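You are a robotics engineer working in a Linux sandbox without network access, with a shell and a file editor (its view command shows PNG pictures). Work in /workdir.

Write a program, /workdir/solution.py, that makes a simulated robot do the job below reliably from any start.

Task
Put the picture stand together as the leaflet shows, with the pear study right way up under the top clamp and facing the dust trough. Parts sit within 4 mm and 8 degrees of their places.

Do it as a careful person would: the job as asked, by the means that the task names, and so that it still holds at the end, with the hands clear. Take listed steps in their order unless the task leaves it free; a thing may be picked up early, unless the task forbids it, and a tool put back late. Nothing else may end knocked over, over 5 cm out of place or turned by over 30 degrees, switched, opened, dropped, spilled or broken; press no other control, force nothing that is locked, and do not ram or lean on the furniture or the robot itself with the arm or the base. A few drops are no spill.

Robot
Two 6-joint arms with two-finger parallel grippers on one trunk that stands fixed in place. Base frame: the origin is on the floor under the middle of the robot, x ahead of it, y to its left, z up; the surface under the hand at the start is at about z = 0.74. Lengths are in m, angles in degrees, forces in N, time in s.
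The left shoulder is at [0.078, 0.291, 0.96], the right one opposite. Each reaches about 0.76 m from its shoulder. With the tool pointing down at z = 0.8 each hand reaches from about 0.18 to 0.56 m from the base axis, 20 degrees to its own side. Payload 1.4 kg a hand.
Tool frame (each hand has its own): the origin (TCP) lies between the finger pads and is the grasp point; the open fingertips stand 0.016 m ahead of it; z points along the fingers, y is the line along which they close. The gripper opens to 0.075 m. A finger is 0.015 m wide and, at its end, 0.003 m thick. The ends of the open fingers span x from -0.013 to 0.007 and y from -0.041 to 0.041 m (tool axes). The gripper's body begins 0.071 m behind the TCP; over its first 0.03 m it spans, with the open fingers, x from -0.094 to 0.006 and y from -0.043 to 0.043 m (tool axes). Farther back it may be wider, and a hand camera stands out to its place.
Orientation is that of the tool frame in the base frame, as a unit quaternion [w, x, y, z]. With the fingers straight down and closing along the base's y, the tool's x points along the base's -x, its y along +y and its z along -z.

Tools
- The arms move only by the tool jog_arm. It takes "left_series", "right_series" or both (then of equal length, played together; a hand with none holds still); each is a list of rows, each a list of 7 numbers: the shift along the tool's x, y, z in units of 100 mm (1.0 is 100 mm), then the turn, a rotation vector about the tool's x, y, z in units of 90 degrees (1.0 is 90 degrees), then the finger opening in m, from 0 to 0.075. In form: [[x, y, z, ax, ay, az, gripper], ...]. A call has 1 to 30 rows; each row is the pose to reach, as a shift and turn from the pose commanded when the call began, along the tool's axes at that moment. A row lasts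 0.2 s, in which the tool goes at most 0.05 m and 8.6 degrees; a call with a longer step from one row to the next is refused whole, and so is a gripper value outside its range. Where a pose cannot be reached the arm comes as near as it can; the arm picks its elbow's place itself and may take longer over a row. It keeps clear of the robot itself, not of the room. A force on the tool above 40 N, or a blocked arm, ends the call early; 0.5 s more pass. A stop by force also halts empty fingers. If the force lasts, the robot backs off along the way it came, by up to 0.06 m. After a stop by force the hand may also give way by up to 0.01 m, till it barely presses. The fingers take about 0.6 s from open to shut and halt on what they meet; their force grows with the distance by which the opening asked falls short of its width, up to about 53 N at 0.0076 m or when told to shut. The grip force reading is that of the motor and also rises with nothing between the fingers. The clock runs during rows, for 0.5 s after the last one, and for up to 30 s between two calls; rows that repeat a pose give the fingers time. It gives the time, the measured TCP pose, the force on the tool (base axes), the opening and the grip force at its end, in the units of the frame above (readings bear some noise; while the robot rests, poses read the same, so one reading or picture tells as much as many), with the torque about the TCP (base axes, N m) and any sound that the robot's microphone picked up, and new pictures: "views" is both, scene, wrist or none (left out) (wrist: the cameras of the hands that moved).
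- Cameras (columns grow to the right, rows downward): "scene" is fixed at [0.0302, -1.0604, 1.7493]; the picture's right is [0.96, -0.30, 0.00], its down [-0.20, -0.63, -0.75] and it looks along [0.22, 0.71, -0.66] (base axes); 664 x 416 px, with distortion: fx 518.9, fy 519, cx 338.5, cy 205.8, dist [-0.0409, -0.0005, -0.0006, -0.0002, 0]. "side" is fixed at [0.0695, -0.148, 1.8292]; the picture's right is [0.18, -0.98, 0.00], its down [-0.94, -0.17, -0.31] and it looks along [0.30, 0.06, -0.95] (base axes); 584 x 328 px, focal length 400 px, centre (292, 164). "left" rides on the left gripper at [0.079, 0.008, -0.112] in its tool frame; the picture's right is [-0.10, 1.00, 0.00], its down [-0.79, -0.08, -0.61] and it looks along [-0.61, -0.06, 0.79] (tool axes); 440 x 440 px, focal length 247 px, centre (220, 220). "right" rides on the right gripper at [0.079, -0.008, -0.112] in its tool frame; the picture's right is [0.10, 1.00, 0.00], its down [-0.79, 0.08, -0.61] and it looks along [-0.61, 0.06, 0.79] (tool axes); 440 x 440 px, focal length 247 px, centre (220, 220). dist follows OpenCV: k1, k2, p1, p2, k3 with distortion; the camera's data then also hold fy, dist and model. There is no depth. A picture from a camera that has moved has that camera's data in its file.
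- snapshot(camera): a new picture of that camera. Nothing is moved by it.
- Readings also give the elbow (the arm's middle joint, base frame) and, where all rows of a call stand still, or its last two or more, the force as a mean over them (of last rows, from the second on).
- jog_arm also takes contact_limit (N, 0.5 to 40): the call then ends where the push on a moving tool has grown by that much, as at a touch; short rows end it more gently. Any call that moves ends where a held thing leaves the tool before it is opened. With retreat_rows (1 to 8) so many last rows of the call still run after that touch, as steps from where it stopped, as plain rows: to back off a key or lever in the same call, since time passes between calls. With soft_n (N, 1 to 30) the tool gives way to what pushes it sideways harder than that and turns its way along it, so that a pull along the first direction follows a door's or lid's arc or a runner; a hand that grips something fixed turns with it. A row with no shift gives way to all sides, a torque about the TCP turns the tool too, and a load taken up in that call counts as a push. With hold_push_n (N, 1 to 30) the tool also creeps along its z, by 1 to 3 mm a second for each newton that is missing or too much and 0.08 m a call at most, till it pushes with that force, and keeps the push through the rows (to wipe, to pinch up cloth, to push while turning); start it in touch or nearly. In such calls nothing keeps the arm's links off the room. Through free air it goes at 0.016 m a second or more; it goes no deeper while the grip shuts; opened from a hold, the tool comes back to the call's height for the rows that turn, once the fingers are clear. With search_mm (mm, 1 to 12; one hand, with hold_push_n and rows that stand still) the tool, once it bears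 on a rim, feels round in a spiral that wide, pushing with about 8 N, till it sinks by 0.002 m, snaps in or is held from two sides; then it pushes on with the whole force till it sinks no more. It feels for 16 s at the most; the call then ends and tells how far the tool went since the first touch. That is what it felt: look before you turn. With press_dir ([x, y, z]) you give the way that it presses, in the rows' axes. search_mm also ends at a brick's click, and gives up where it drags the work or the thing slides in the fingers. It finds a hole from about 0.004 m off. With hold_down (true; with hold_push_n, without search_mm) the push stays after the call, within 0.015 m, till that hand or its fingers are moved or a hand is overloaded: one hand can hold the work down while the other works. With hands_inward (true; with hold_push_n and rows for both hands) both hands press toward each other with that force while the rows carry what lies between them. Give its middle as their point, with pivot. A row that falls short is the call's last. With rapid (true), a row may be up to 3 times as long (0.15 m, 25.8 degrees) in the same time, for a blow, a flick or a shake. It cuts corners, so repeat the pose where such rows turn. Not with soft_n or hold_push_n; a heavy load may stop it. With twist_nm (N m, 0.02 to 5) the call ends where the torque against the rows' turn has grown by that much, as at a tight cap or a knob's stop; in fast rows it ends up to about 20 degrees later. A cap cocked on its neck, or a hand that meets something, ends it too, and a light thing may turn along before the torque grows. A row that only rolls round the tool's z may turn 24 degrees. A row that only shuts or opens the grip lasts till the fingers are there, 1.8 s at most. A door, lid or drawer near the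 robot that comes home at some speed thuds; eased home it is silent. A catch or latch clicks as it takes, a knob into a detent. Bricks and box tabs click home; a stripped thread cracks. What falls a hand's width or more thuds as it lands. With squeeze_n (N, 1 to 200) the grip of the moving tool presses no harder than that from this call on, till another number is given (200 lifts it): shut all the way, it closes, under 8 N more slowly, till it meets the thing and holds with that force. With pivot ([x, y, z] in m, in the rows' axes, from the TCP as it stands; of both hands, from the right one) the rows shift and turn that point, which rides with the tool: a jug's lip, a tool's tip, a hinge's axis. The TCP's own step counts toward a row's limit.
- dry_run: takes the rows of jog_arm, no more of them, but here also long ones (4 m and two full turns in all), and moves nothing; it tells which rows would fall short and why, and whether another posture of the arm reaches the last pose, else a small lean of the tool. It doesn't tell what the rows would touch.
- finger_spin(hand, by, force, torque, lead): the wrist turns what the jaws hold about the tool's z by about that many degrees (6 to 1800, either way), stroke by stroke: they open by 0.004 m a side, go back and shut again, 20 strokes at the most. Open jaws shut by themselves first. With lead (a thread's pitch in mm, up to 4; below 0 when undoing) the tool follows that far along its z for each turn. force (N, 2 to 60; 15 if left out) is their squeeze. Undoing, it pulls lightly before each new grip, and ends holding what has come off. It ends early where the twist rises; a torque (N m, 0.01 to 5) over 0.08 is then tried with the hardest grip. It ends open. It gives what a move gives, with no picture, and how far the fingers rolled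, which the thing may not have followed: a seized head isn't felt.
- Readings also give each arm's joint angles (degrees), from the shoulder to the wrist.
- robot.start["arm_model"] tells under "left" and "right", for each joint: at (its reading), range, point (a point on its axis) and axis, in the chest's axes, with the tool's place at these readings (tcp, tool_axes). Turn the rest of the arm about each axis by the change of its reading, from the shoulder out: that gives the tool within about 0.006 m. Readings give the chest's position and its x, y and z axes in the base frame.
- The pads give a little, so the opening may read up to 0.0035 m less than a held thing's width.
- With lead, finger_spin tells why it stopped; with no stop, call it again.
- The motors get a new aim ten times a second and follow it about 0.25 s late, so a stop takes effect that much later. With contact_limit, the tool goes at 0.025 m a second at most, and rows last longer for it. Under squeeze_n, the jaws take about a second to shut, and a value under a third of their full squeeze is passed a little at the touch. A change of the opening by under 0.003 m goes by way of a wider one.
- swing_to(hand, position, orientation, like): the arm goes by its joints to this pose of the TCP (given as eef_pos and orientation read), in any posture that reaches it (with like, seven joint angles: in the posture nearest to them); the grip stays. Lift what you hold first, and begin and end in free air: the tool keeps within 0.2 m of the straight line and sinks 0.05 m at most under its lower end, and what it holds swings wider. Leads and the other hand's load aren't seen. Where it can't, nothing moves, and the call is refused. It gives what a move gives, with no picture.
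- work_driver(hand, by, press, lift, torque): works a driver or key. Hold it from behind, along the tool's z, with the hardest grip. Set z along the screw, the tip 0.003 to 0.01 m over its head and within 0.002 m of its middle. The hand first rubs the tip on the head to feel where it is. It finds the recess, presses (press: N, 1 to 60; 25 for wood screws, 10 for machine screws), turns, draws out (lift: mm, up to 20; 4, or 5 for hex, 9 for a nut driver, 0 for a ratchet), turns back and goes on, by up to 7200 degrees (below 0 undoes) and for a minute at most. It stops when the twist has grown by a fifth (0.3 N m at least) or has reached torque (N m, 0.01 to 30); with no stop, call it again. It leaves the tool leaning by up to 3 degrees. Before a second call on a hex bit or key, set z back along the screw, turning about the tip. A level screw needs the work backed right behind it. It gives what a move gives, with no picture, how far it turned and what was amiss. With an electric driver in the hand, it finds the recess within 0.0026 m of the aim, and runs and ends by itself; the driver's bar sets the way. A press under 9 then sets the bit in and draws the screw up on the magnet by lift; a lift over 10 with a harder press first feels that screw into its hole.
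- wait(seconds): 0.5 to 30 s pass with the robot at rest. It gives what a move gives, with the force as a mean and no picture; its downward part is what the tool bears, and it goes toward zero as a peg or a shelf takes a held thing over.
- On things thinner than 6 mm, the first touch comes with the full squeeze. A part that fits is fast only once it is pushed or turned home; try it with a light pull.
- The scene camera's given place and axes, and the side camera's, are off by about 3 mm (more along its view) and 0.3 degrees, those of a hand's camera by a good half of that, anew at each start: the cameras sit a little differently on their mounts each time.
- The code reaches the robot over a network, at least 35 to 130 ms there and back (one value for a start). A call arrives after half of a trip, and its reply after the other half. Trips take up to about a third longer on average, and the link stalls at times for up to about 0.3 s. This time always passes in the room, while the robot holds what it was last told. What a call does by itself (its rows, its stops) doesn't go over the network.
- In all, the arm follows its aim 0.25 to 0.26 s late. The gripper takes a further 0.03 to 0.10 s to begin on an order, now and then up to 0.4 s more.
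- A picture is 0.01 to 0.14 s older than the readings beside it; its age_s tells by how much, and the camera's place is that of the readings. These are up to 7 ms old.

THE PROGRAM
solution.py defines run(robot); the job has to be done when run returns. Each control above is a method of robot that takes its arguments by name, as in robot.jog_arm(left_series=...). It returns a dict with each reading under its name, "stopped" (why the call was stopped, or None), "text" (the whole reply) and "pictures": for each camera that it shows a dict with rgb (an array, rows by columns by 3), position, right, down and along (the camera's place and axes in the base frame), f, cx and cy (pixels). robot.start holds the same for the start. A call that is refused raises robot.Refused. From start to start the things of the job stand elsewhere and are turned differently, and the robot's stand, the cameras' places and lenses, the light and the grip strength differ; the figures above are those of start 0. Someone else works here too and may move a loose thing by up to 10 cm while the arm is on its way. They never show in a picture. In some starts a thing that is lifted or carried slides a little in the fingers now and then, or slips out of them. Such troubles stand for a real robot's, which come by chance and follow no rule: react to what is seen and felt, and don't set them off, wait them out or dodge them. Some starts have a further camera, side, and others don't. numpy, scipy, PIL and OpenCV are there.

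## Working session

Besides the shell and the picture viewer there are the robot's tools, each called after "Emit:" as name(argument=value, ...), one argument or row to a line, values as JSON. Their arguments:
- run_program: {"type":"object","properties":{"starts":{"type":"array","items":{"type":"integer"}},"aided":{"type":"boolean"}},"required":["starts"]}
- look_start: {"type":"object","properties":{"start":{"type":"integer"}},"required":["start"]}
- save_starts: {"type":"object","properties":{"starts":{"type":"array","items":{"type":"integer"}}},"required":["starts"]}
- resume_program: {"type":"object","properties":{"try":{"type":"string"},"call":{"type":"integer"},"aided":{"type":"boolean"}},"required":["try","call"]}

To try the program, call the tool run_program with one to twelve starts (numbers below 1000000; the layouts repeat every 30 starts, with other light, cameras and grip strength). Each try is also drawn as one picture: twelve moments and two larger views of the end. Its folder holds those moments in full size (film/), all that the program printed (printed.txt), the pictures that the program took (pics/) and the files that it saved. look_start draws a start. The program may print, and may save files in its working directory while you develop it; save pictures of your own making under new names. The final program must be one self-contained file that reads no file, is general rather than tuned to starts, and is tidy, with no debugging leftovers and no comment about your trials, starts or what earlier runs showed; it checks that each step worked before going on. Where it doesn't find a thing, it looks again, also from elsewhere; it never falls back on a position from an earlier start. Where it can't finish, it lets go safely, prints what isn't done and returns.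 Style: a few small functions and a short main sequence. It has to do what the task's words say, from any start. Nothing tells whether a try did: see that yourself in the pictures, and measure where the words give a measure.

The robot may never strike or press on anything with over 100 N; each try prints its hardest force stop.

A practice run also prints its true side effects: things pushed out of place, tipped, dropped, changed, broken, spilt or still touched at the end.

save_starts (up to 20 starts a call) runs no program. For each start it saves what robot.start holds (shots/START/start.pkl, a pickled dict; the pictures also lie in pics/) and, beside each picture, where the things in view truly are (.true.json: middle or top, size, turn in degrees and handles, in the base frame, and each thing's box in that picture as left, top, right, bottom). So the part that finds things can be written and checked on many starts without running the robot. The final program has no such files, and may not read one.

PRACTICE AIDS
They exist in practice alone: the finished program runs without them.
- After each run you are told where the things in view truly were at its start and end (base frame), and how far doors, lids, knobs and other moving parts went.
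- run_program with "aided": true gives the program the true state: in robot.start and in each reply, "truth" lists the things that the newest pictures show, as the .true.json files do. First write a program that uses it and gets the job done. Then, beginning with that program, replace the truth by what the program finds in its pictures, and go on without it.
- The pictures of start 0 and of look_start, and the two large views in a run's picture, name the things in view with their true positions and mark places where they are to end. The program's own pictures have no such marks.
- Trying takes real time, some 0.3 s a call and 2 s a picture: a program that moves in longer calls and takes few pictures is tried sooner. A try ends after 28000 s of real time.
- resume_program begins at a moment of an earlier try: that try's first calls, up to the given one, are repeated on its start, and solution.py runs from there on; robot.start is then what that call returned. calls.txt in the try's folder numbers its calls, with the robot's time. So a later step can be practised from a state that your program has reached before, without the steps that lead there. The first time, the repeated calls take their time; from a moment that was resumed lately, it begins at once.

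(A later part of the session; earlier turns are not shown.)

```bash
cd /workdir; ls; wc -l src/*.py; cat dev/t52.py
```

```text
build.py
dev
pics
py
runs
shots
solution.py
src
start0
   94 src/p1_geometry.py
  129 src/p2_parts.py
  274 src/p3_arm.py
  263 src/p4_vision.py
  330 src/p5_plan.py
  146 src/p6_watch.py
  311 src/p7_task.py
 1547 total
exec(open('/workdir/dev/lib.py').read())
R=[[],[]]
def log(*a):R[K].append((*a[1:],run[5:],n))
for run in sorted(glob.glob('runs/02[24]_*')):
  w=Fitter(shot(int(run.split('start')[1])%30));st=w.parts[4]
  for f in sorted(glob.glob(run+'/look*.pkl')):
    d=pickle.load(open(f,'rb'));n=int(f[-7:-4])
    if d['subject']!='pear study' or d['after']['pear study'][1] not in('left','right'):continue
    vs,_=load(w,run.split('/')[1],n,frozen=True)
    for K in (0,1):
        w.wrong_way(vs,st);st.local=st.local@turn(Z,180)
for r in R:
    print(len(r));a=np.array([x[:3] for x in r]);print(np.percentile(a,[0,5,25,50,75,95,100],axis=0).T)
print(sorted(R[0],key=lambda x:x[1])[:3],sorted(R[0],key=lambda x:-x[2])[:3],sorted(R[1],key=lambda x:-x[1])[:3])
```

```bash
cd /workdir; cat src/p1_geometry.py src/p2_parts.py src/p3_arm.py
```

```text
"""Puts the picture stand together: uprights, ledge, dust trough, pear study, top clamp.

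Box models of the parts are fitted to the edges in the hand cameras' pictures, which gives both
the parts' poses and the hands' true poses. A planner picks hand and grasp for each part and
passes it to the other hand where needed. The free hand watches each fitting from the side.
Poses are 4 x 4 matrices, lengths in m, joint angles in degrees.
"""
from contextlib import suppress
from copy import copy
from itertools import product
from operator import itemgetter

import cv2
import numpy as np
from scipy.linalg import block_diag
from scipy.optimize import linprog
from scipy.spatial.distance import cdist
from scipy.spatial.transform import Rotation

MM, DEG = 0.001, np.pi / 180
X, Y, Z = np.eye(3)
RANDOM = np.random.default_rng(0)
first = itemgetter(0)


class Trouble(Exception):
    """A step did not go as planned."""


# ---------------------------------------------------------------- poses

def twist(v):
    """The pose(s) given by a shift and a rotation vector."""
    v = np.asarray(v, float)
    T = np.tile(np.eye(4), v.shape[:-1] + (1, 1))
    T[..., :3, 3] = v[..., :3]
    if v[..., 3:].any():
        R = Rotation.from_rotvec(v[..., 3:].reshape(-1, 3)).as_matrix()
        T[..., :3, :3] = R.reshape(v.shape[:-1] + (3, 3))
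    return T


def untwist(T):
    return np.concatenate([T[..., :3, 3], Rotation.from_matrix(T[..., :3, :3]).as_rotvec()], -1)


def shift(p):
    return twist(np.concatenate([p, np.zeros_like(p)], -1))


def slide(axis, lengths):
    return shift(np.multiply.outer(lengths, axis))


def turn(axis, degrees):
    v = np.multiply.outer(degrees, axis) * DEG
    return twist(np.concatenate([np.zeros_like(v), v], -1))


def random_poses(low, high, count):
    return twist(np.c_[RANDOM.uniform(low, high, (count, 3)), Rotation.random(count, RANDOM).as_rotvec()])


def inv(T):
    return np.linalg.inv(T)


def rotate(T, vectors):
    return vectors @ np.swapaxes(T[..., :3, :3], -1, -2)


def apply(T, points):
    return rotate(T, points) + T[..., None, :3, 3]


def norm(v):
    return np.sqrt(np.einsum("...i,...i", v, v))


def unit(v):
    return v / (norm(v)[..., None] + 1e-12)


def apart(A, B):
    """Distance and angle (degrees) between poses."""
    v = untwist(inv(A) @ B)
    return norm(v[..., :3]), norm(v[..., 3:]) / DEG


def spread(mm, degrees):
    """Standard deviations of a pose, along and about its three axes."""
    return np.r_[np.ones(3) * mm * MM, np.ones(3) * degrees * DEG]


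# ---------------------------------------------------------------- shapes of the things

def box(x0, x1, y0, y1, z0, z1):
    return np.array([[x0, y0, z0], [x1, y1, z1]]) * MM


def posts(x, ys, side, z0, z1):
    return [box(x - side / 2, x + side / 2, y - side / 2, y + side / 2, z0, z1) for y in ys]


def carve(solid, hole):
    """The boxes that are left of one box when another is cut out of it."""
    if (np.minimum(solid[1], hole[1]) <= np.maximum(solid[0], hole[0])).any():
        return [solid]
    solid, pieces = solid.copy(), []
    for axis, end in product((1, 0, 2), (0, 1)):
        if solid[0, axis] < hole[end, axis] < solid[1, axis]:
            pieces.append(solid.copy())
            pieces[-1][1 - end, axis] = solid[end, axis] = hole[end, axis]
    return pieces


def box_distance(boxes, points):
    points = points[..., None, :]
    return norm(np.maximum(np.maximum(boxes[:, 0] - points, points - boxes[:, 1]), 0)).min(-1)


def box_crossed(boxes, eyes, points):
    eyes, slope = eyes[..., None, :], 1 / (points - eyes + 1e-12)[..., None, :]
    a, b = (boxes[:, 0] - eyes) * slope, (boxes[:, 1] - eyes) * slope
    near, far = np.minimum(a, b).max(-1), np.maximum(a, b).min(-1)
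    return ((near < far) & (near < 1) & (far > 0)).any(-1)


class Shape:
    """A solid made of boxes, with points strewn along its edges and the ways up in which it may lie."""

    def __init__(self, solids, holes=(), rests=turn(Y, [0, 180, 90, 270])):
        for hole in holes:
            solids = [piece for solid in solids for piece in carve(solid, hole)]
        self.boxes, self.rests = np.array(solids), rests
        self.bounds = np.array([self.boxes[:, 0].min(0), self.boxes[:, 1].max(0)])
        self.corners = np.array(list(product(*self.bounds.T)))
        points, axis, steps = self.box_edges()
        axes = np.eye(3)
        quarters = np.array([a * axes[axis - 1] + b * axes[axis - 2] for a in (-1, 1) for b in (-1, 1)])
        filled = box_distance(self.boxes, points + 0.1 * MM * quarters) == 0
        edge = filled.sum(0) % 2 == 1
        self.points, self.along = points[edge], (axes[axis] * steps)[edge]
        self.outward = -(quarters * filled[..., None]).sum(0)[edge]

    def body(self):
        """Random points in the solid, many of them on its outside."""
        points = np.clip(RANDOM.uniform(*self.bounds + [[-0.01], [0.01]], (2000, 3)), *self.bounds)
        return points[box_distance(self.boxes, points) == 0]

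    def box_edges(self):
        rows = []
        for bounds, axis in product(self.boxes, range(3)):
            low, high = bounds[:, axis]
            step = 12 * MM if high - low > 0.28 else 4 * MM
            values = list(bounds.T)
            values[axis] = np.arange(np.ceil((low + MM) / step), (high - MM) / step) * step
            rows += product(*values, [axis], [step])
        rows = np.unique(np.round(rows, 6), axis=0)
        return rows[:, :3], rows[:, 3].astype(int), rows[:, 4:]


# Sizes in mm. In each shape x runs from the stand's front to its back and z is up.
BOARD = Shape([box(-150, 150, -380, 380, -10, 0), box(60, 100, -365, -165, 0, 22)]
              + posts(105, (220, 310), 35.6, 0, 30)
              + [box(x - 30, x + 30, y - 4.5, y + 4.5, 0, z) for x, z in ((-100, 8), (0, 18)) for y in (180, 340)],
              posts(105, (220, 310), 20.4, 4, 30) + [box(76.5, 83.5, -357, -173, 4, 22)])
FOOT = Shape([box(-75, 75, -125, 125, 0, 22)] + posts(30, (-85, 85), 35, 22, 58),
             posts(30, (-85, 85), 18.8, 22, 58) + [box(-59.3, -16.7, -91.2, 91.2, 16, 22)], turn(Y, [0]))
UPRIGHT = Shape(posts(0, (0,), 18, -30, 190), rests=turn(X, [90, 0]))
LEDGE = Shape([box(-25, 25, -108, 108, -10, 10)],
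              posts(9, (-85, 85), 19, -10, 10) + [box(-16, -10, -91.2, 91.2, 2, 10)])
TROUGH = Shape([box(-20, 20, -90, 90, -11, 11)], [box(-18, 18, -88, 88, -9, 11)])
STUDY = Shape([box(-2.5, 2.5, -90, 90, -65, 65)], rests=turn(Y, [90]))
CLAMP = Shape([box(-25, 25, -108, 108, 0, 14), box(-25, -1, -55, 55, -12, 0)], posts(9, (-85, 85), 19, 0, 14))
TABLE = Shape([box(195, 1000, -1000, 1000, 700, 740)])
TRUNK = Shape([box(-300, 150, -445, 445, 700, 835)] + posts(60, (-300, 300), 90, 835, 930)
              + posts(-60, (0,), 100, 835, 1700))
LEAFLET = Shape([box(0, 100, -310, 270, 0, 320)])
TABLE_TOP, BOARD_TOP = 0.74, 0.75


class Thing:
    """A shape with a pose, which rides on its parent: another thing, a hand or nothing."""

    def __init__(self, name, shape, parent=None, at=None):
        self.name, self.shape, self.parent = name, shape, parent
        self.local = None if at is None else shift(np.array(at) * MM)

    @property
    def pose(self):
        return self.parent.pose @ self.local if self.parent else self.local

    @property
    def pivot(self):
        """The frame about which the thing is apt to shift: the fingers if it is held."""
        return self.parent.pose if self.held else self.pose

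    @property
    def held(self):
        return isinstance(self.parent, Arm)

    def put(self, pose, parent=None):
        self.parent, self.local = parent, inv(parent.pose) @ pose if parent else pose

    def nudge(self, v):
        self.put(self.pivot @ twist(v) @ inv(self.pivot) @ self.pose, self.parent)

    def chain(self):
        return [self] + (self.parent.chain() if self.parent else [])

    def distance(self, points):
        points = apply(inv(self.pose), points)
        distance = box_distance(self.shape.bounds[None], points)
        near = distance < 0.07
        distance[near] = box_distance(self.shape.boxes, points[near])
        return distance

    def hides(self, eyes, points):
        eyes, points = np.broadcast_arrays(apply(inv(self.pose), eyes), apply(inv(self.pose), points))
        hidden = box_crossed(self.shape.bounds[None], eyes, points)
        hidden[hidden] = box_crossed(self.shape.boxes, eyes[hidden], points[hidden])
        return hidden
# ---------------------------------------------------------------- the arms

UPPER_ARM, FOREARM, FOREARM_BEND, WRIST, SHOULDER_OUT = 0.264, 0.2523, 13.76, 0.074, 0.02
WRIST_TO_TOOL = np.array([0.044, 0.0, 0.1663])
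# Degrees by which a moving joint trails its aim: in any case, and per m of the hand's lever.
FRICTION, LEVER_FRICTION = np.array([0.3, -0.1, 0, 0.5, 0.6, 0.55]), 2.7
STIFFNESS = np.array([80, 80, 80, 10, 10, 10]) * DEG  # N m per degree
WIDE_OPEN, NO_LOAD = 0.075, (0 * Z, 0 * Z)
# Standard deviations of what lies between readings and truth. Per joint: offset, sag under the
# hand's weight, gain and play; last the shifts of the shoulder and of the camera.
ARM_ERRORS = np.array([[3, 3, 3, 4, 2.5, 2.5], [1, 1, 1, 8, 8, 1], [0.006] * 6,
                       [0.12, 0.1, 0.1, 0.2, 0.25, 0.2], np.array([25, 25, 5, 1.5, 1.5, 1.5]) * MM])
FINGER = [(0.016, -0.005, 0.003), (0.004, -0.013, 0.005), (-0.008, -0.023, 0.007), (-0.024, -0.036, 0.013),
          (-0.04, -0.052, 0.02), (-0.06, -0.092, 0.0245)]  # sections: z, x of the back edge, thickness
HAND_BALLS = np.array([(x, y, -0.084, 0.024) for x in (-0.008, -0.044, -0.08) for y in (-0.027, 0, 0.027)]
                      + [(-0.044, 0, z, 0.037) for z in (-0.115, -0.145, -0.175)]
                      + [(x, 0, -0.125, 0.014) for x in (0.005, 0.03, 0.055)] + [(0.087, 0, -0.123, 0.026)])
LINK_BALLS = [np.array([(0, 0, z, 0.05) for z in (0.14, 0.2, 0.264)]),
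              np.array([(-0.03, 0, 0.06, 0.05), (-0.02, 0, 0.12, 0.045), (-0.01, 0, 0.18, 0.045), (0, 0, 0.25, 0.048)]),
              np.array([(-0.058, 0, 0.074, 0.048), (-0.03, 0, 0.03, 0.04)])]


def hand_balls(opening):
    """Balls (x, y, z, radius) that fill a hand, in its tool frame."""
    fingers = [(x, side * thick / 2, min(z, 0.0145), thick / 2) for z, back, thick in FINGER
               for x in np.linspace(back + thick / 2, 0.008 - thick / 2, 3) for side in (-1, 1)]
    outward = np.vstack([np.sign(fingers) * [0, 0.5, 0, 0], 0 * HAND_BALLS])
    return np.vstack([fingers, HAND_BALLS]) + np.multiply.outer(opening, outward)


def ball_gap(points, radii, others, other_radii):
    """The least gap between two sets of balls; the first set may come in many poses."""
    chunks = np.array_split(points.reshape(-1, 3), points.size // 6000 + 1)
    gaps = np.concatenate([(cdist(chunk, others) - other_radii).min(1) for chunk in chunks])
    return (gaps.reshape(points.shape[:-1]) - radii).min(-1)


def arm_balls(links, opening):
    """Centres and radii of balls that fill a whole arm."""
    centres = [apply(link, balls[..., :3]) for link, balls in zip(links, LINK_BALLS + [hand_balls(opening)])]
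    return np.concatenate(centres, -2), np.vstack(LINK_BALLS + [hand_balls(0)])[:, 3]


def leeway(links, opening, other_links):
    """The room that is left before the robot, going by its readings, refuses to come nearer to itself."""
    (centres, radii), others = arm_balls(links, opening), arm_balls(other_links, 0)[0]
    margins, big = np.r_[np.full(7, 0.028), 0.005, 0.005, np.full(len(radii) - 9, -0.008)], radii > 0.02
    return np.minimum((box_distance(TRUNK.boxes, centres) - radii - np.maximum(margins, 0.022)).min(-1),
                      ball_gap(centres[..., big, :], (radii + margins)[big], others[big], (radii + margins)[big]))


class Linkage:
    """An arm's kinematics, with a running estimate of how it differs from its readings."""

    def __init__(self, name, start):
        model = start["arm_model"][name]
        self.sign = -1 if name == "left" else 1
        self.base = np.add(start["chest position"], model["point"][0][:2] + model["point"][1][2:])
        self.limits = np.delete(model["range"], 2, 0).T
        self.errors, self.doubt = np.zeros((5, 6)), np.diag(ARM_ERRORS.ravel() ** 2)

    def links(self, q):
        """Frames of the upper arm, forearm, wrist and tool."""
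        q = np.moveaxis(q, -1, 0)
        upper = shift(self.base) @ turn(Z, self.sign * q[0]) @ slide(X, SHOULDER_OUT) @ turn(Y, q[1])
        fore = upper @ slide(Z, UPPER_ARM) @ turn(Y, q[2] - FOREARM_BEND)
        wrist = fore @ slide(Z, FOREARM) @ turn(Y, q[3] + FOREARM_BEND)
        hand = wrist @ slide(Z, WRIST) @ turn(X, self.sign * (q[4] - 90)) @ turn(Z, self.sign * q[5])
        return upper, fore, wrist, hand @ shift(WRIST_TO_TOOL)

    def solve(self, T):
        """Joint angles for tool pose(s), and the reach that is left to spare."""
        R = T[..., :3, :3]
        x, y, z = np.moveaxis(T[..., :3, 3] - R @ WRIST_TO_TOOL - self.base, -1, 0)
        yaw = np.arctan2(y, x)
        out, side, up = np.moveaxis(turn(Z, -yaw / DEG)[..., :3, :3] @ R, (-2, -1), (0, 1))
        pitch = np.arctan2(out[2], up[2]) % (2 * np.pi)
        r, h = np.hypot(x, y) - SHOULDER_OUT - WRIST * np.sin(pitch), z - WRIST * np.cos(pitch)
        bend = np.arccos(np.clip((r * r + h * h - UPPER_ARM ** 2 - FOREARM ** 2) / (2 * UPPER_ARM * FOREARM), -1, 1))
        shoulder = np.arctan2(r, h) - np.arctan2(FOREARM * np.sin(bend), UPPER_ARM + FOREARM * np.cos(bend))
        elbow = bend + FOREARM_BEND * DEG
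        q = [self.sign * yaw, shoulder, elbow, pitch - shoulder - elbow,
             np.arccos(np.clip(self.sign * side[2], -1, 1)), self.sign * np.arctan2(side[0], side[1])]
        return np.stack(q, -1) / DEG, UPPER_ARM + FOREARM - np.hypot(r, h)

    def jacobian(self, q):
        """The tool's motion in its own frame for one degree of each joint."""
        return untwist(inv(self.links(q)[3]) @ self.links(q + 0.01 * np.eye(6))[3]).T / 0.01

    def error_terms(self, q):
        """How much of its offset, sag, gain and play shows in each joint at these angles."""
        upper, fore, wrist, tool = self.links(q)
        weight, levers = apply(tool, HAND_BALLS[9:10, :3])[..., 0, :], np.zeros_like(q)
        for joint, frame in enumerate((upper, fore, wrist, wrist @ slide(Z, WRIST) @ turn(Z, 90)), 1):
            levers[..., joint] = np.cross(frame[..., :3, 1], weight - frame[..., :3, 3])[..., 2]
        return np.stack([np.ones_like(q), levers, q - self.limits.mean(0), np.ones_like(q)], -2)

    def joint_errors(self, q):
        return (self.error_terms(q) * self.errors[:4]).sum(-2)

    def true_links(self, q):
        links = [shift(self.errors[4, :3]) @ link for link in self.links(q + self.joint_errors(q))]
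        return links[:3] + [links[3] @ shift(self.errors[4, 3:])]

    def reach(self, T):
        """The readings at which the tool is truly at pose(s) T, and the margin to the arm's limits."""
        q, spare = self.solve(shift(-self.errors[4, :3]) @ T @ shift(-self.errors[4, 3:]))
        q = q - self.joint_errors(q)
        margins = np.minimum(q - self.limits[0], self.limits[1] - q) - [0, 0, 0, 0, 12, 0]
        return q, np.minimum(margins.min(-1), np.minimum(spare / MM, q[..., 2] - FOREARM_BEND - 10))

    def error_effects(self, q):
        """The tool's motion for one unit of each of the arm's errors."""
        J, tool = self.jacobian(q + self.joint_errors(q)), self.true_links(q)[3]
        shifts = np.vstack([np.hstack([tool[:3, :3].T, np.eye(3)]), np.zeros((3, 6))])
        return np.hstack([J * terms for terms in self.error_terms(q)] + [shifts])

    def tool_doubt(self, q):
        effects = self.error_effects(q)
        return effects @ self.doubt @ effects.T + np.diag(spread(0.1, 0.03) ** 2)

    def learn(self, q, seen, seen_doubt):
        """Kalman update from the tool's pose as the camera has found it."""
        before = self.tool_doubt(q)
        gain = self.doubt @ self.error_effects(q).T @ inv(before)
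        for _ in range(2):
            self.errors += (gain @ untwist(inv(self.true_links(q)[3]) @ seen)).reshape(5, 6)
        self.doubt -= gain @ (before - seen_doubt) @ gain.T

    def forget_play(self, travel):
        keep = np.ones((5, 6))
        keep[3] = 0.95 * np.exp(-travel / 4)
        self.errors *= keep
        self.doubt = self.doubt * np.outer(keep, keep) + np.diag(((1 - keep ** 2) * ARM_ERRORS ** 2).ravel())


class Eye:
    """A camera; `pose` is that of the frame which carries it."""

    def __init__(self, name, picture, carrier=None):
        camera = shift(picture["position"])
        camera[:3, :3] = Rotation.from_matrix(np.c_[picture["right"], picture["down"], picture["along"]]).as_matrix()
        self.name, self.pose = name, camera if carrier is None else carrier
        self.mount, self.size = inv(self.pose) @ camera, picture["rgb"].shape[:2]
        self.focal, self.centre = picture["f"], np.array([picture["cx"], picture["cy"]]) - 0.5

    @property
    def camera(self):
        return self.pose @ self.mount

    @property
    def pivot(self):
        return self.pose

    def nudge(self, v):
        self.pose = self.pose @ twist(v)

    def chain(self):
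        return [self]

    def pose_doubt(self):
        return np.diag(spread(4, 0.4) ** 2)

    def pixels(self, points):
        """Where points of the camera's frame show in its picture."""
        return points[..., :2] / np.maximum(points[..., 2:], MM) * self.focal + self.centre

    def field(self):
        return np.ones(self.size, np.uint8)


class Arm(Linkage, Eye):
    """Moves one arm; `q` are its readings and `pose` is where its tool truly is."""

    def __init__(self, robot, name, pair):
        Linkage.__init__(self, name, robot.start)
        self.robot, self.name, self.pair, self.grip = robot, name, pair, WIDE_OPEN
        self.trim, self.load = np.zeros(6), NO_LOAD
        self.restart(robot.start)
        Eye.__init__(self, name, robot.start["pictures"][name], self.pose)

    def pose_doubt(self):
        return self.tool_doubt(self.q)

    def bulk(self):
        return arm_balls(self.true_links(self.q), self.opening)

    def field(self):
        """The pixels of the hand's camera that its own gripper leaves free."""
        field, sections = super().field(), zip(FINGER, FINGER[1:] + [(-0.074, -0.094, 0.0245)])
        hulls = [[(x, side * (self.opening / 2 + y), z) for z, back, thick in pair for x in (0.008, back) for y in (0, thick)]
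                 for pair in sections for side in (-1, 1)]
        for hull in hulls + [list(product((0.008, -0.094), (-0.043, 0.043), (-0.063, -0.125)))]:
            outline = self.pixels(apply(inv(self.mount), np.array(hull)))
            cv2.fillConvexPoly(field, cv2.convexHull(outline.round().astype(np.int32)), 0)
        return field

    def read(self, reply):
        rotation = Rotation.from_quat(np.roll(reply[self.name + "_orientation"], -1))
        self.q = self.solve(twist(np.r_[reply[self.name + "_eef_pos"], rotation.as_rotvec()]))[0]
        self.opening = reply[self.name + "_gripper_width"]
        self.pose = self.true_links(self.q)[3]

    def restart(self, reply):
        """Takes the measured pose as the commanded one, as the robot does at first and after a stop."""
        self.read(reply)
        self.aim, self.lean = self.links(self.q)[3], np.zeros(6)

    def send(self, aims):
        """Plays poses as rows, cutting steps that are too long for a row."""
        poses = [self.aim]
        for aim in aims:
            step = untwist(inv(poses[-1]) @ aim)
            count = int(max(norm(step[:3]) / 0.047, norm(step[3:]) / (8.2 * DEG))) + 1
            poses += list(poses[-1] @ twist(np.outer(np.arange(1, count + 1) / count, step)))
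        poses = np.array(poses[1:])
        while len(poses):
            within_half_turn = np.cumprod(apart(self.aim, poses[:30])[1] < 165).sum()
            (batch, poses), before = np.split(poses, [within_half_turn]), self.q
            rows = np.c_[untwist(inv(self.aim) @ batch) / spread(100, 90), np.full(len(batch), self.grip)]
            series = {self.name + "_series": rows.tolist()}
            if "would fall short" in self.robot.dry_run(**series)["text"]:
                log("SOUND  ", self.robot.dry_run(**series)["text"].split("(", 1)[1], self.solve(batch[-1])[0])  # DEV
                raise Trouble(f"the {self.name} arm may not go there")
            reply = self.robot.jog_arm(**series)
            self.read(reply)
            self.forget_play(np.abs(self.q - before))
            self.aim = batch[-1]
            if reply["stopped"] or "out of reach" in reply["text"]:
                for arm in self.pair if reply["stopped"] else [self]:
                    arm.restart(reply)
                raise Trouble(reply["stopped"] or f"the {self.name} arm fell short")

    def lead(self, q, force, at):
        """By how many degrees the aims must lead the soft joints for a force (N) at a point of the tool."""
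        J = self.jacobian(q).T / DEG
        return rotate(self.links(q)[3], J[:, :3] + np.cross(J[:, 3:], at)) @ force / STIFFNESS

    def follow(self, path, push=0 * Z, at=0 * Z):
        """Goes through joint angles, making up for friction and load; a point of the tool may push."""
        aims, last = [], self.q
        for q, force in zip(path, np.broadcast_to(push, (len(path), 3))):
            self.lean, last = np.clip(self.lean + (q - last) / 0.25, -1, 1), q
            friction = FRICTION + LEVER_FRICTION * np.abs(self.error_terms(q)[1])
            aims.append(q + self.lean * friction + self.trim + self.lead(q, force, at) + self.lead(q, *self.load))
        self.send(self.links(np.clip(aims + aims[-1:], self.limits[0] + 0.3, self.limits[1] - 0.3))[3])

    def glide(self, goal, pace=0.012, **options):
        """Goes straight to a pose, by `pace` m a row."""
        step = untwist(inv(self.pose) @ goal)
        count = int(max(norm(step[:3]), 0.2 * norm(step[3:])) / pace) + 1
        path, margin = self.reach(self.pose @ twist(np.outer(np.arange(1, count + 1) / count, step)))
        if margin.min() < -3 or np.abs(np.diff(np.vstack([self.q, path]), axis=0)).max() > 30:
            raise Trouble("a straight move is out of reach")
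        self.follow(path, **options)

    def settle(self, goal, within=1.5 * MM, points=np.zeros((1, 3)), tries=4):
        """Glides to a pose through free air and trims until points of the tool frame are there."""
        for _ in range(tries):
            self.glide(goal)
            if norm(apply(goal, points) - apply(self.pose, points)).max() < within:
                return
            self.trim = np.clip(self.trim + 0.4 * (self.reach(goal)[0] - self.q), -3, 3)

    def relax(self):
        """Stays where it is without pressing on anything."""
        self.lean, self.trim = np.zeros((2, 6))
        self.follow([self.q])

        self.grip = opening
        self.send([self.aim])
```

```bash
cd /workdir; cat src/p4_vision.py
```

```text
# ---------------------------------------------------------------- seeing

SPOTS = np.mgrid[0.2:0.64:4 * MM, -0.76:0.6:4 * MM, BOARD_TOP + 0.02:1][..., 0].transpose(1, 2, 0)
HEADINGS = turn(Z, np.arange(0, 180, 5))


def lookup(image, uv, *layer):
    index = np.clip(uv + 0.5, 0, np.array(image.shape[:-3:-1]) - 1).astype(int)
    return image[(*layer, index[..., 1], index[..., 0])]


def open_field(eye, arms):
    """The pixels of a camera that no arm covers."""
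    field = eye.field()
    for centres, radii in (arm.bulk() for arm in arms if arm is not eye):
        for centre, radius in zip(apply(inv(eye.camera), centres), radii):
            if centre[2] > 0.4 * norm(centre):
                cv2.circle(field, eye.pixels(centre).astype(int).tolist(), int(radius / centre[2] * eye.focal), 0, -1)
    return cv2.erode(field, np.ones((9, 9), np.uint8), borderValue=0) > 0


class View:
    """A picture from a camera, taken where it is now."""

    def __init__(self, eye, arms, picture):
        self.eye, self.field, self.ignored = eye, open_field(eye, arms), []
        self.rgb = picture["rgb"].astype(np.float32)
        if "dist" in picture:
            lens = np.c_[np.eye(3, 2) * eye.focal, np.r_[eye.centre, 1]]
            self.rgb = cv2.undistort(self.rgb, lens, np.array(picture["dist"], float))
        smooth = cv2.GaussianBlur(self.rgb, (0, 0), 0.7)
        dx, dy = cv2.Sobel(smooth, -1, 1, 0) / 8, cv2.Sobel(smooth, -1, 0, 1) / 8
        cosine, sine = (dx * dx - dy * dy).sum(-1), (2 * dx * dy).sum(-1)
        contrast = np.sqrt(np.hypot(cosine, sine)) / (smooth.mean(-1) + 40)
        strength, angle = np.clip((contrast - 0.015) / (contrast + 0.04), 0, 1), np.arctan2(sine, cosine)
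        layers = [strength * self.field * np.exp(4 * np.cos(angle - k * np.pi / 6) - 4) for k in range(12)]
        self.edges = {0: (255 * np.array(layers)).astype(np.uint8)}

    def agreement(self, poses, points, along, blur):
        """How well edge points lie on like-running edges, for each of their poses in the world."""
        if blur not in self.edges:
            disc = cv2.getStructuringElement(cv2.MORPH_ELLIPSE, (blur | 1, blur | 1))
            layers = np.array([cv2.GaussianBlur(cv2.dilate(layer, disc), (0, 0), 0.5 * blur) for layer in self.edges[0]])
            self.edges[blur] = ((layers - layers.mean(0)) * self.field).astype(np.int16)
        poses = (inv(self.eye.camera) @ poses).astype(np.float32)
        points, along = apply(poses, points.astype(np.float32)), rotate(poses, along.astype(np.float32))
        run = along[..., :2] * points[..., 2:] - points[..., :2] * along[..., 2:]
        layer = np.round(np.arctan2(run[..., 0], -run[..., 1]) * 12 / np.pi).astype(int) % 12
        return lookup(self.edges[blur], self.eye.pixels(points), layer) / 255

    def outline(self, thing, things):
        """The thing's edge points that should show, and their directions, in the world."""
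        shape, pose, camera = thing.shape, thing.pose, self.eye.camera
        points = apply(pose, shape.points + 0.2 * MM * shape.outward)
        uv, onward = self.eye.pixels(apply(inv(camera), np.array([points, points + rotate(pose, shape.along)])))
        spaced, far_enough = norm(onward - uv) > 2.5 * ranks(len(uv)), norm(points - camera[:3, 3]) > 0.065
        shown = np.flatnonzero(lookup(self.field, uv) & spaced & far_enough)
        for other in things:
            shown = shown[~other.hides(camera[:3, 3], points[shown])]
        return apply(pose, shape.points[shown]), rotate(pose, shape.along[shown])

    def face_colours(self, study):
        """Rows of height, red, green and blue for spots that show on the study's front."""
        spots = np.mgrid[-2.5:-2, -80:81:4, -48:49:4].reshape(3, -1).T * MM
        uv = self.eye.pixels(apply(inv(self.eye.camera) @ study.pose, spots))
        facing = unit(spots - (inv(study.pose) @ self.eye.camera)[:3, 3])[:, 0] > 0.2
        return np.c_[spots[:, 2], lookup(self.rgb.transpose(2, 0, 1), uv, slice(3)).T][lookup(self.field, uv) & facing]

    def open_spots(self, things):
        """Which spots over the table show, and in front of none of the things."""
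        eye, uv = self.eye.camera[:3, 3], self.eye.pixels(apply(inv(self.eye.camera), SPOTS))
        ground = eye + (SPOTS - eye) * (eye[2] - BOARD_TOP - MM) / (eye[2] - SPOTS[..., 2:])
        return lookup(self.field, uv) & ~np.any([thing.hides(eye, ground) for thing in things], 0)

    def misses(self, points, along, reach):
        """Per edge point: pixels to the nearest edge, its weight, and pixels per m of motion."""
        camera = self.eye.camera
        points, along = apply(inv(camera), points), rotate(inv(camera), along)
        run = unit(along[:, :2] * points[:, 2:] - points[:, :2] * along[:, 2:])
        across, steps = run[:, ::-1] * [-1, 1], np.arange(-reach - 1, reach + 1.1, 0.5)
        line = self.eye.pixels(points)[:, None] + steps[:, None] * across[:, None]
        colours = sum(cv2.remap(self.rgb, (line + k * run[:, None]).astype(np.float32), None, cv2.INTER_CUBIC)
                      for k in (-1, 0, 1)) / 3
        change = norm(colours[:, 2:] - colours[:, :-2])
        before, here, after = change[:, :-2], change[:, 1:-1], change[:, 2:]
        peak = (here >= before) & (here > after) & lookup(self.field, line[:, 2:-2])
        contrast = peak * here / (colours[:, 2:-2].mean(-1) + 40)
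        offsets = steps[2:-2] + 0.25 * peak * (before - after) / np.minimum(before - 2 * here + after, -1e-6)
        best = np.arange(len(points)), (contrast / (contrast + 0.15) * np.exp(-(offsets / reach) ** 2)).argmax(1)
        weight = np.clip((contrast[best] - 0.025) / 0.06, 0, 1) / (1 + (3 * offsets[best] / reach) ** 2)
        slope = np.c_[across, -(across * points[:, :2]).sum(1) / points[:, 2]] * self.eye.focal / points[:, 2:]
        return offsets[best], weight, rotate(camera, slope)


def search(score, doubt, blurs, count=500):
    """Narrows a random cloud of small motions down to the one that scores best."""
    root, kept, width = np.linalg.cholesky(doubt), np.zeros((1, 6)), 1.3
    for blur in blurs:
        picks = kept[RANDOM.integers(len(kept), size=(3, count))]
        cloud = np.vstack([kept, picks[0] + 0.5 * (picks[1] - picks[2]) + width * RANDOM.normal(size=(count, 6))]).clip(-4, 4)
        merit = score(twist(cloud @ root.T), blur) - 0.002 * (cloud ** 2).sum(1)
        kept, width = cloud[np.argsort(-merit)[:25]], width * 0.45
    return root @ kept[0]


def ranks(count):
    """Numbers from 0 to 1 by which a row of points can be thinned out evenly."""
    return np.arange(count) * 0.618034 % 1


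def thinned(points, along, count):
    some = np.argsort((ranks(len(points)) + RANDOM.random()) % 1)[:count]
    return points[some], along[some]


def align_eye(view, things, landmarks):
    """Roughly corrects a camera's pose, so that things at known places fit its picture."""
    eye, outlines = view.eye, [view.outline(thing, things) for thing in landmarks]
    points, along = thinned(*map(np.vstack, zip(*outlines)), 200)
    doubt, tool = eye.pose_doubt(), eye.pose
    blurs, count = ((14, 10, 8, 6, 4, 2, 2), 1500) if doubt[3:, 3:].trace() > (1.5 * DEG) ** 2 else ((4, 2, 2), 200)
    if len(points) > 60:
        eye.nudge(search(lambda moves, blur: view.agreement(tool @ inv(tool @ moves), points, along, blur).mean(-1),
                         doubt, blurs, count))


def align_thing(views, things, thing, slack):
    """Roughly corrects a thing's pose, within its slack."""
    outlines = [(view, *thinned(*view.outline(thing, things), 120)) for view in views]
    outlines, pivot = [outline for outline in outlines if len(outline[1]) > 20], thing.pivot

    def score(moves, blur):
        return np.mean([view.agreement(pivot @ moves @ inv(pivot), *edges, blur).mean(-1) for view, *edges in outlines], 0)

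    if outlines:
        thing.nudge(search(score, np.diag(slack ** 2), (8, 6, 4, 2, 2, 0)))


def refine(views, things, priors, fitted=None):
    """Fits hands and things, each drawn to a prior pose as far as its doubt says; gives the doubts left."""
    slots = {node: slice(6 * k, 6 * k + 6) for k, node in enumerate(priors)}
    moved = np.hstack([untwist(inv(node.pivot) @ node.pose @ inv(pose) @ node.pivot) for node, (pose, _) in priors.items()])
    prior = inv(block_diag(*(doubt for _, doubt in priors.values())))
    outlines = [(view, thing, inv(thing.pose), *view.outline(thing, things))
                for view in views for thing in fitted or things if thing not in view.ignored]
    for reach in (4, 3, 2.5, 2, 1.5, 1.5):
        normal, pull = prior.copy(), -prior @ moved
        for view, thing, undo, points, along in (outline for outline in outlines if len(outline[3])):
            points, along = apply(thing.pose @ undo, points), rotate(thing.pose @ undo, along)
            offsets, weight, slope = view.misses(points, along, reach)
            J = np.zeros((len(points), len(moved)))
            for node, sign in [(view.eye, -1)] + [(node, 1) for node in thing.chain()]:
                if node in slots:
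                    back = inv(node.pivot)
                    J[:, slots[node]] += sign * np.c_[rotate(back, slope), np.cross(apply(back, points), rotate(back, slope))]
            normal += J.T @ (J * weight[:, None])
            pull += J.T @ (weight * offsets)
        step = np.linalg.solve(normal, pull)
        moved += step
        for node, slot in slots.items():
            node.nudge(step[slot])
    return {node: inv(normal)[slot, slot] for node, slot in slots.items()}


def edge_weights(views, things, subjects):
    """For each of the subjects' edge points that should show: how well a picture bears it out, and its direction."""
    outlines = [(view, *view.outline(thing, things)) for view in views for thing in subjects]
    rows = np.vstack([np.c_[view.misses(points, along, 2.5)[1], unit(along)] for view, points, along in outlines if len(points)]
                     + [np.zeros((15, 4))])
    return rows[:, 0], rows[:, 1:]


def support(views, things, subjects):
    return edge_weights(views, things, subjects)[0].mean()


def presence(views, things, subjects):
    """Like support, but for the direction of edges that fares worst: a bar may have moved along itself."""
    weights, along = edge_weights(views, things, subjects)
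    runs = rotate(inv(subjects[0].pose), along) ** 2
    return min(weights.mean(), *(weights @ runs + 6) / (runs.sum(0) + 10))


def match(views, things, thing, guess, slack):
    """Fits a thing from a guess; gives how much of its outline then shows, what share, and its pose."""
    thing.put(guess, thing.parent)
    align_thing(views, things, thing, slack)
    refine(views, things, {thing: (guess, np.diag(slack ** 2))}, [thing])
    weights = edge_weights(views, things, [thing])[0]
    return (weights - 0.45).sum(), weights.mean(), thing.pose


def distinct(poses, count):
    """The first few poses that are neither alike nor alike but for half a turn."""
    found = []
    while len(poses) and len(found) < count:
        found.append(poses[0])
        distance, angle = apart(poses[0], poses)
        poses = poses[(distance > 0.06) | (np.abs(angle - 90) < 70)]
    return found


def likeliest(view, poses, points, along):
    """The poses, best first, in which edge points agree best with a picture."""
    for sample, kept in ((80, 8000), (400, 4000)):
        edges = thinned(points, along, sample)
        merit = np.hstack([view.agreement(some, *edges, 4).mean(-1) for some in np.array_split(poses, 10)])
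        poses = poses[np.argsort(-merit)[:kept]]
    return poses


def stray_edges(views, things):
    """For each heading, a map of the level edges that none of the things accounts for."""
    seen = np.array([view.open_spots(things) for view in views])
    return [sum(seen * [view.agreement(np.eye(4), SPOTS, heading[None, :3, 1], 4) for view in views]) / (sum(seen) + 1)
            for heading in HEADINGS]


def sightings(edges, corners):
    """Likely places and headings on the table for a box with these corners: all four sides must show."""
    half, merits = np.ptp(corners, axis=0) / 2, []
    for k, heading in enumerate(HEADINGS):
        around = rotate(inv(heading), SPOTS[:75, :75] - SPOTS[37, 37])
        sides = [cv2.filter2D(edges[k - axis * len(edges) // 2], -1, side / side.sum(), borderType=cv2.BORDER_CONSTANT)
                 for axis, sign in product((0, 1), (-1, 1))
                 for side in [(np.abs(around) < half + 2 * MM).all(-1) & (sign * around[..., axis] > half[axis] - 2 * MM)]]
        merits.append(np.mean(sides, 0) + np.min(sides, 0))
    heading, row, column = np.unravel_index(np.argsort(-np.array(merits), None)[:20000], np.shape(merits))
    return distinct(shift(SPOTS[row, column]) @ HEADINGS[heading], 5)


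def dropped(shape, pose, things):
    """The pose in which a shape would come to lie on the things if it were let fall from this one."""
    body = rotate(pose, shape.body())
    levels = np.arange(TABLE_TOP, TABLE_TOP + 0.07, 2 * MM)[:, None]
    columns = (body + pose[:3, 3]) * (X + Y) + levels[..., None] * Z
    ground = np.max([np.where(thing.distance(columns) < 0.9 * MM, levels, TABLE_TOP) for thing in things], (0, 1))
    rise = np.c_[np.ones(len(body)), body[:, 1], -body[:, 0]]
    height, *tilt = linprog(rise.mean(0), -rise, body[:, 2] - ground, bounds=[(0, 1), (-0.5, 0.5), (-0.5, 0.5)]).x
    return twist(np.r_[pose[:2, 3], height, tilt, 0]) @ shift(-pose[:3, 3]) @ pose


def match_lying(views, things, thing, rest, spot, roll=None):
    """Fits a thing that lies at a spot either way round: as it would come to rest, or else rolled by an angle."""
    guesses = spot @ shift(RANDOM.normal(0, [2 * MM, 6 * MM, 0])) @ turn(Y, roll or 0) @ turn(Z, [0, 180]) @ rest
    if roll is None:
        guesses = [dropped(thing.shape, guess, things) for guess in guesses]
    twin, slack = copy(thing), spread(*np.abs([(4, 6, 1.2), (0.8, 3, 2)] @ rest[:3, :3]))
    score, share, pose = max((match(views, things + [twin], twin, guess, slack) for guess in guesses), key=first)
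    return score, share, thing, rest, pose @ inv(rest)


def picture_turn(height, red, green, blue):
    """The half turn, if any, that puts the yellow-green pears in front and the light cloth below them."""
    if min((height > 0.02).sum(), (height < -0.02).sum()) < 120:
        return None
    yellow, light = (green - blue) / (green + blue + 10), red + green + blue
    log("picture", len(height), round(np.ptp(np.percentile(yellow, [30, 95])), 2), round(np.corrcoef(height, light)[0, 1], 2))  # DEV
    if np.ptp(np.percentile(yellow, [30, 95])) < 0.12:
        return turn(Z, 180)
    return turn(X, 180) if np.corrcoef(height, light)[0, 1] > 0 else None
```

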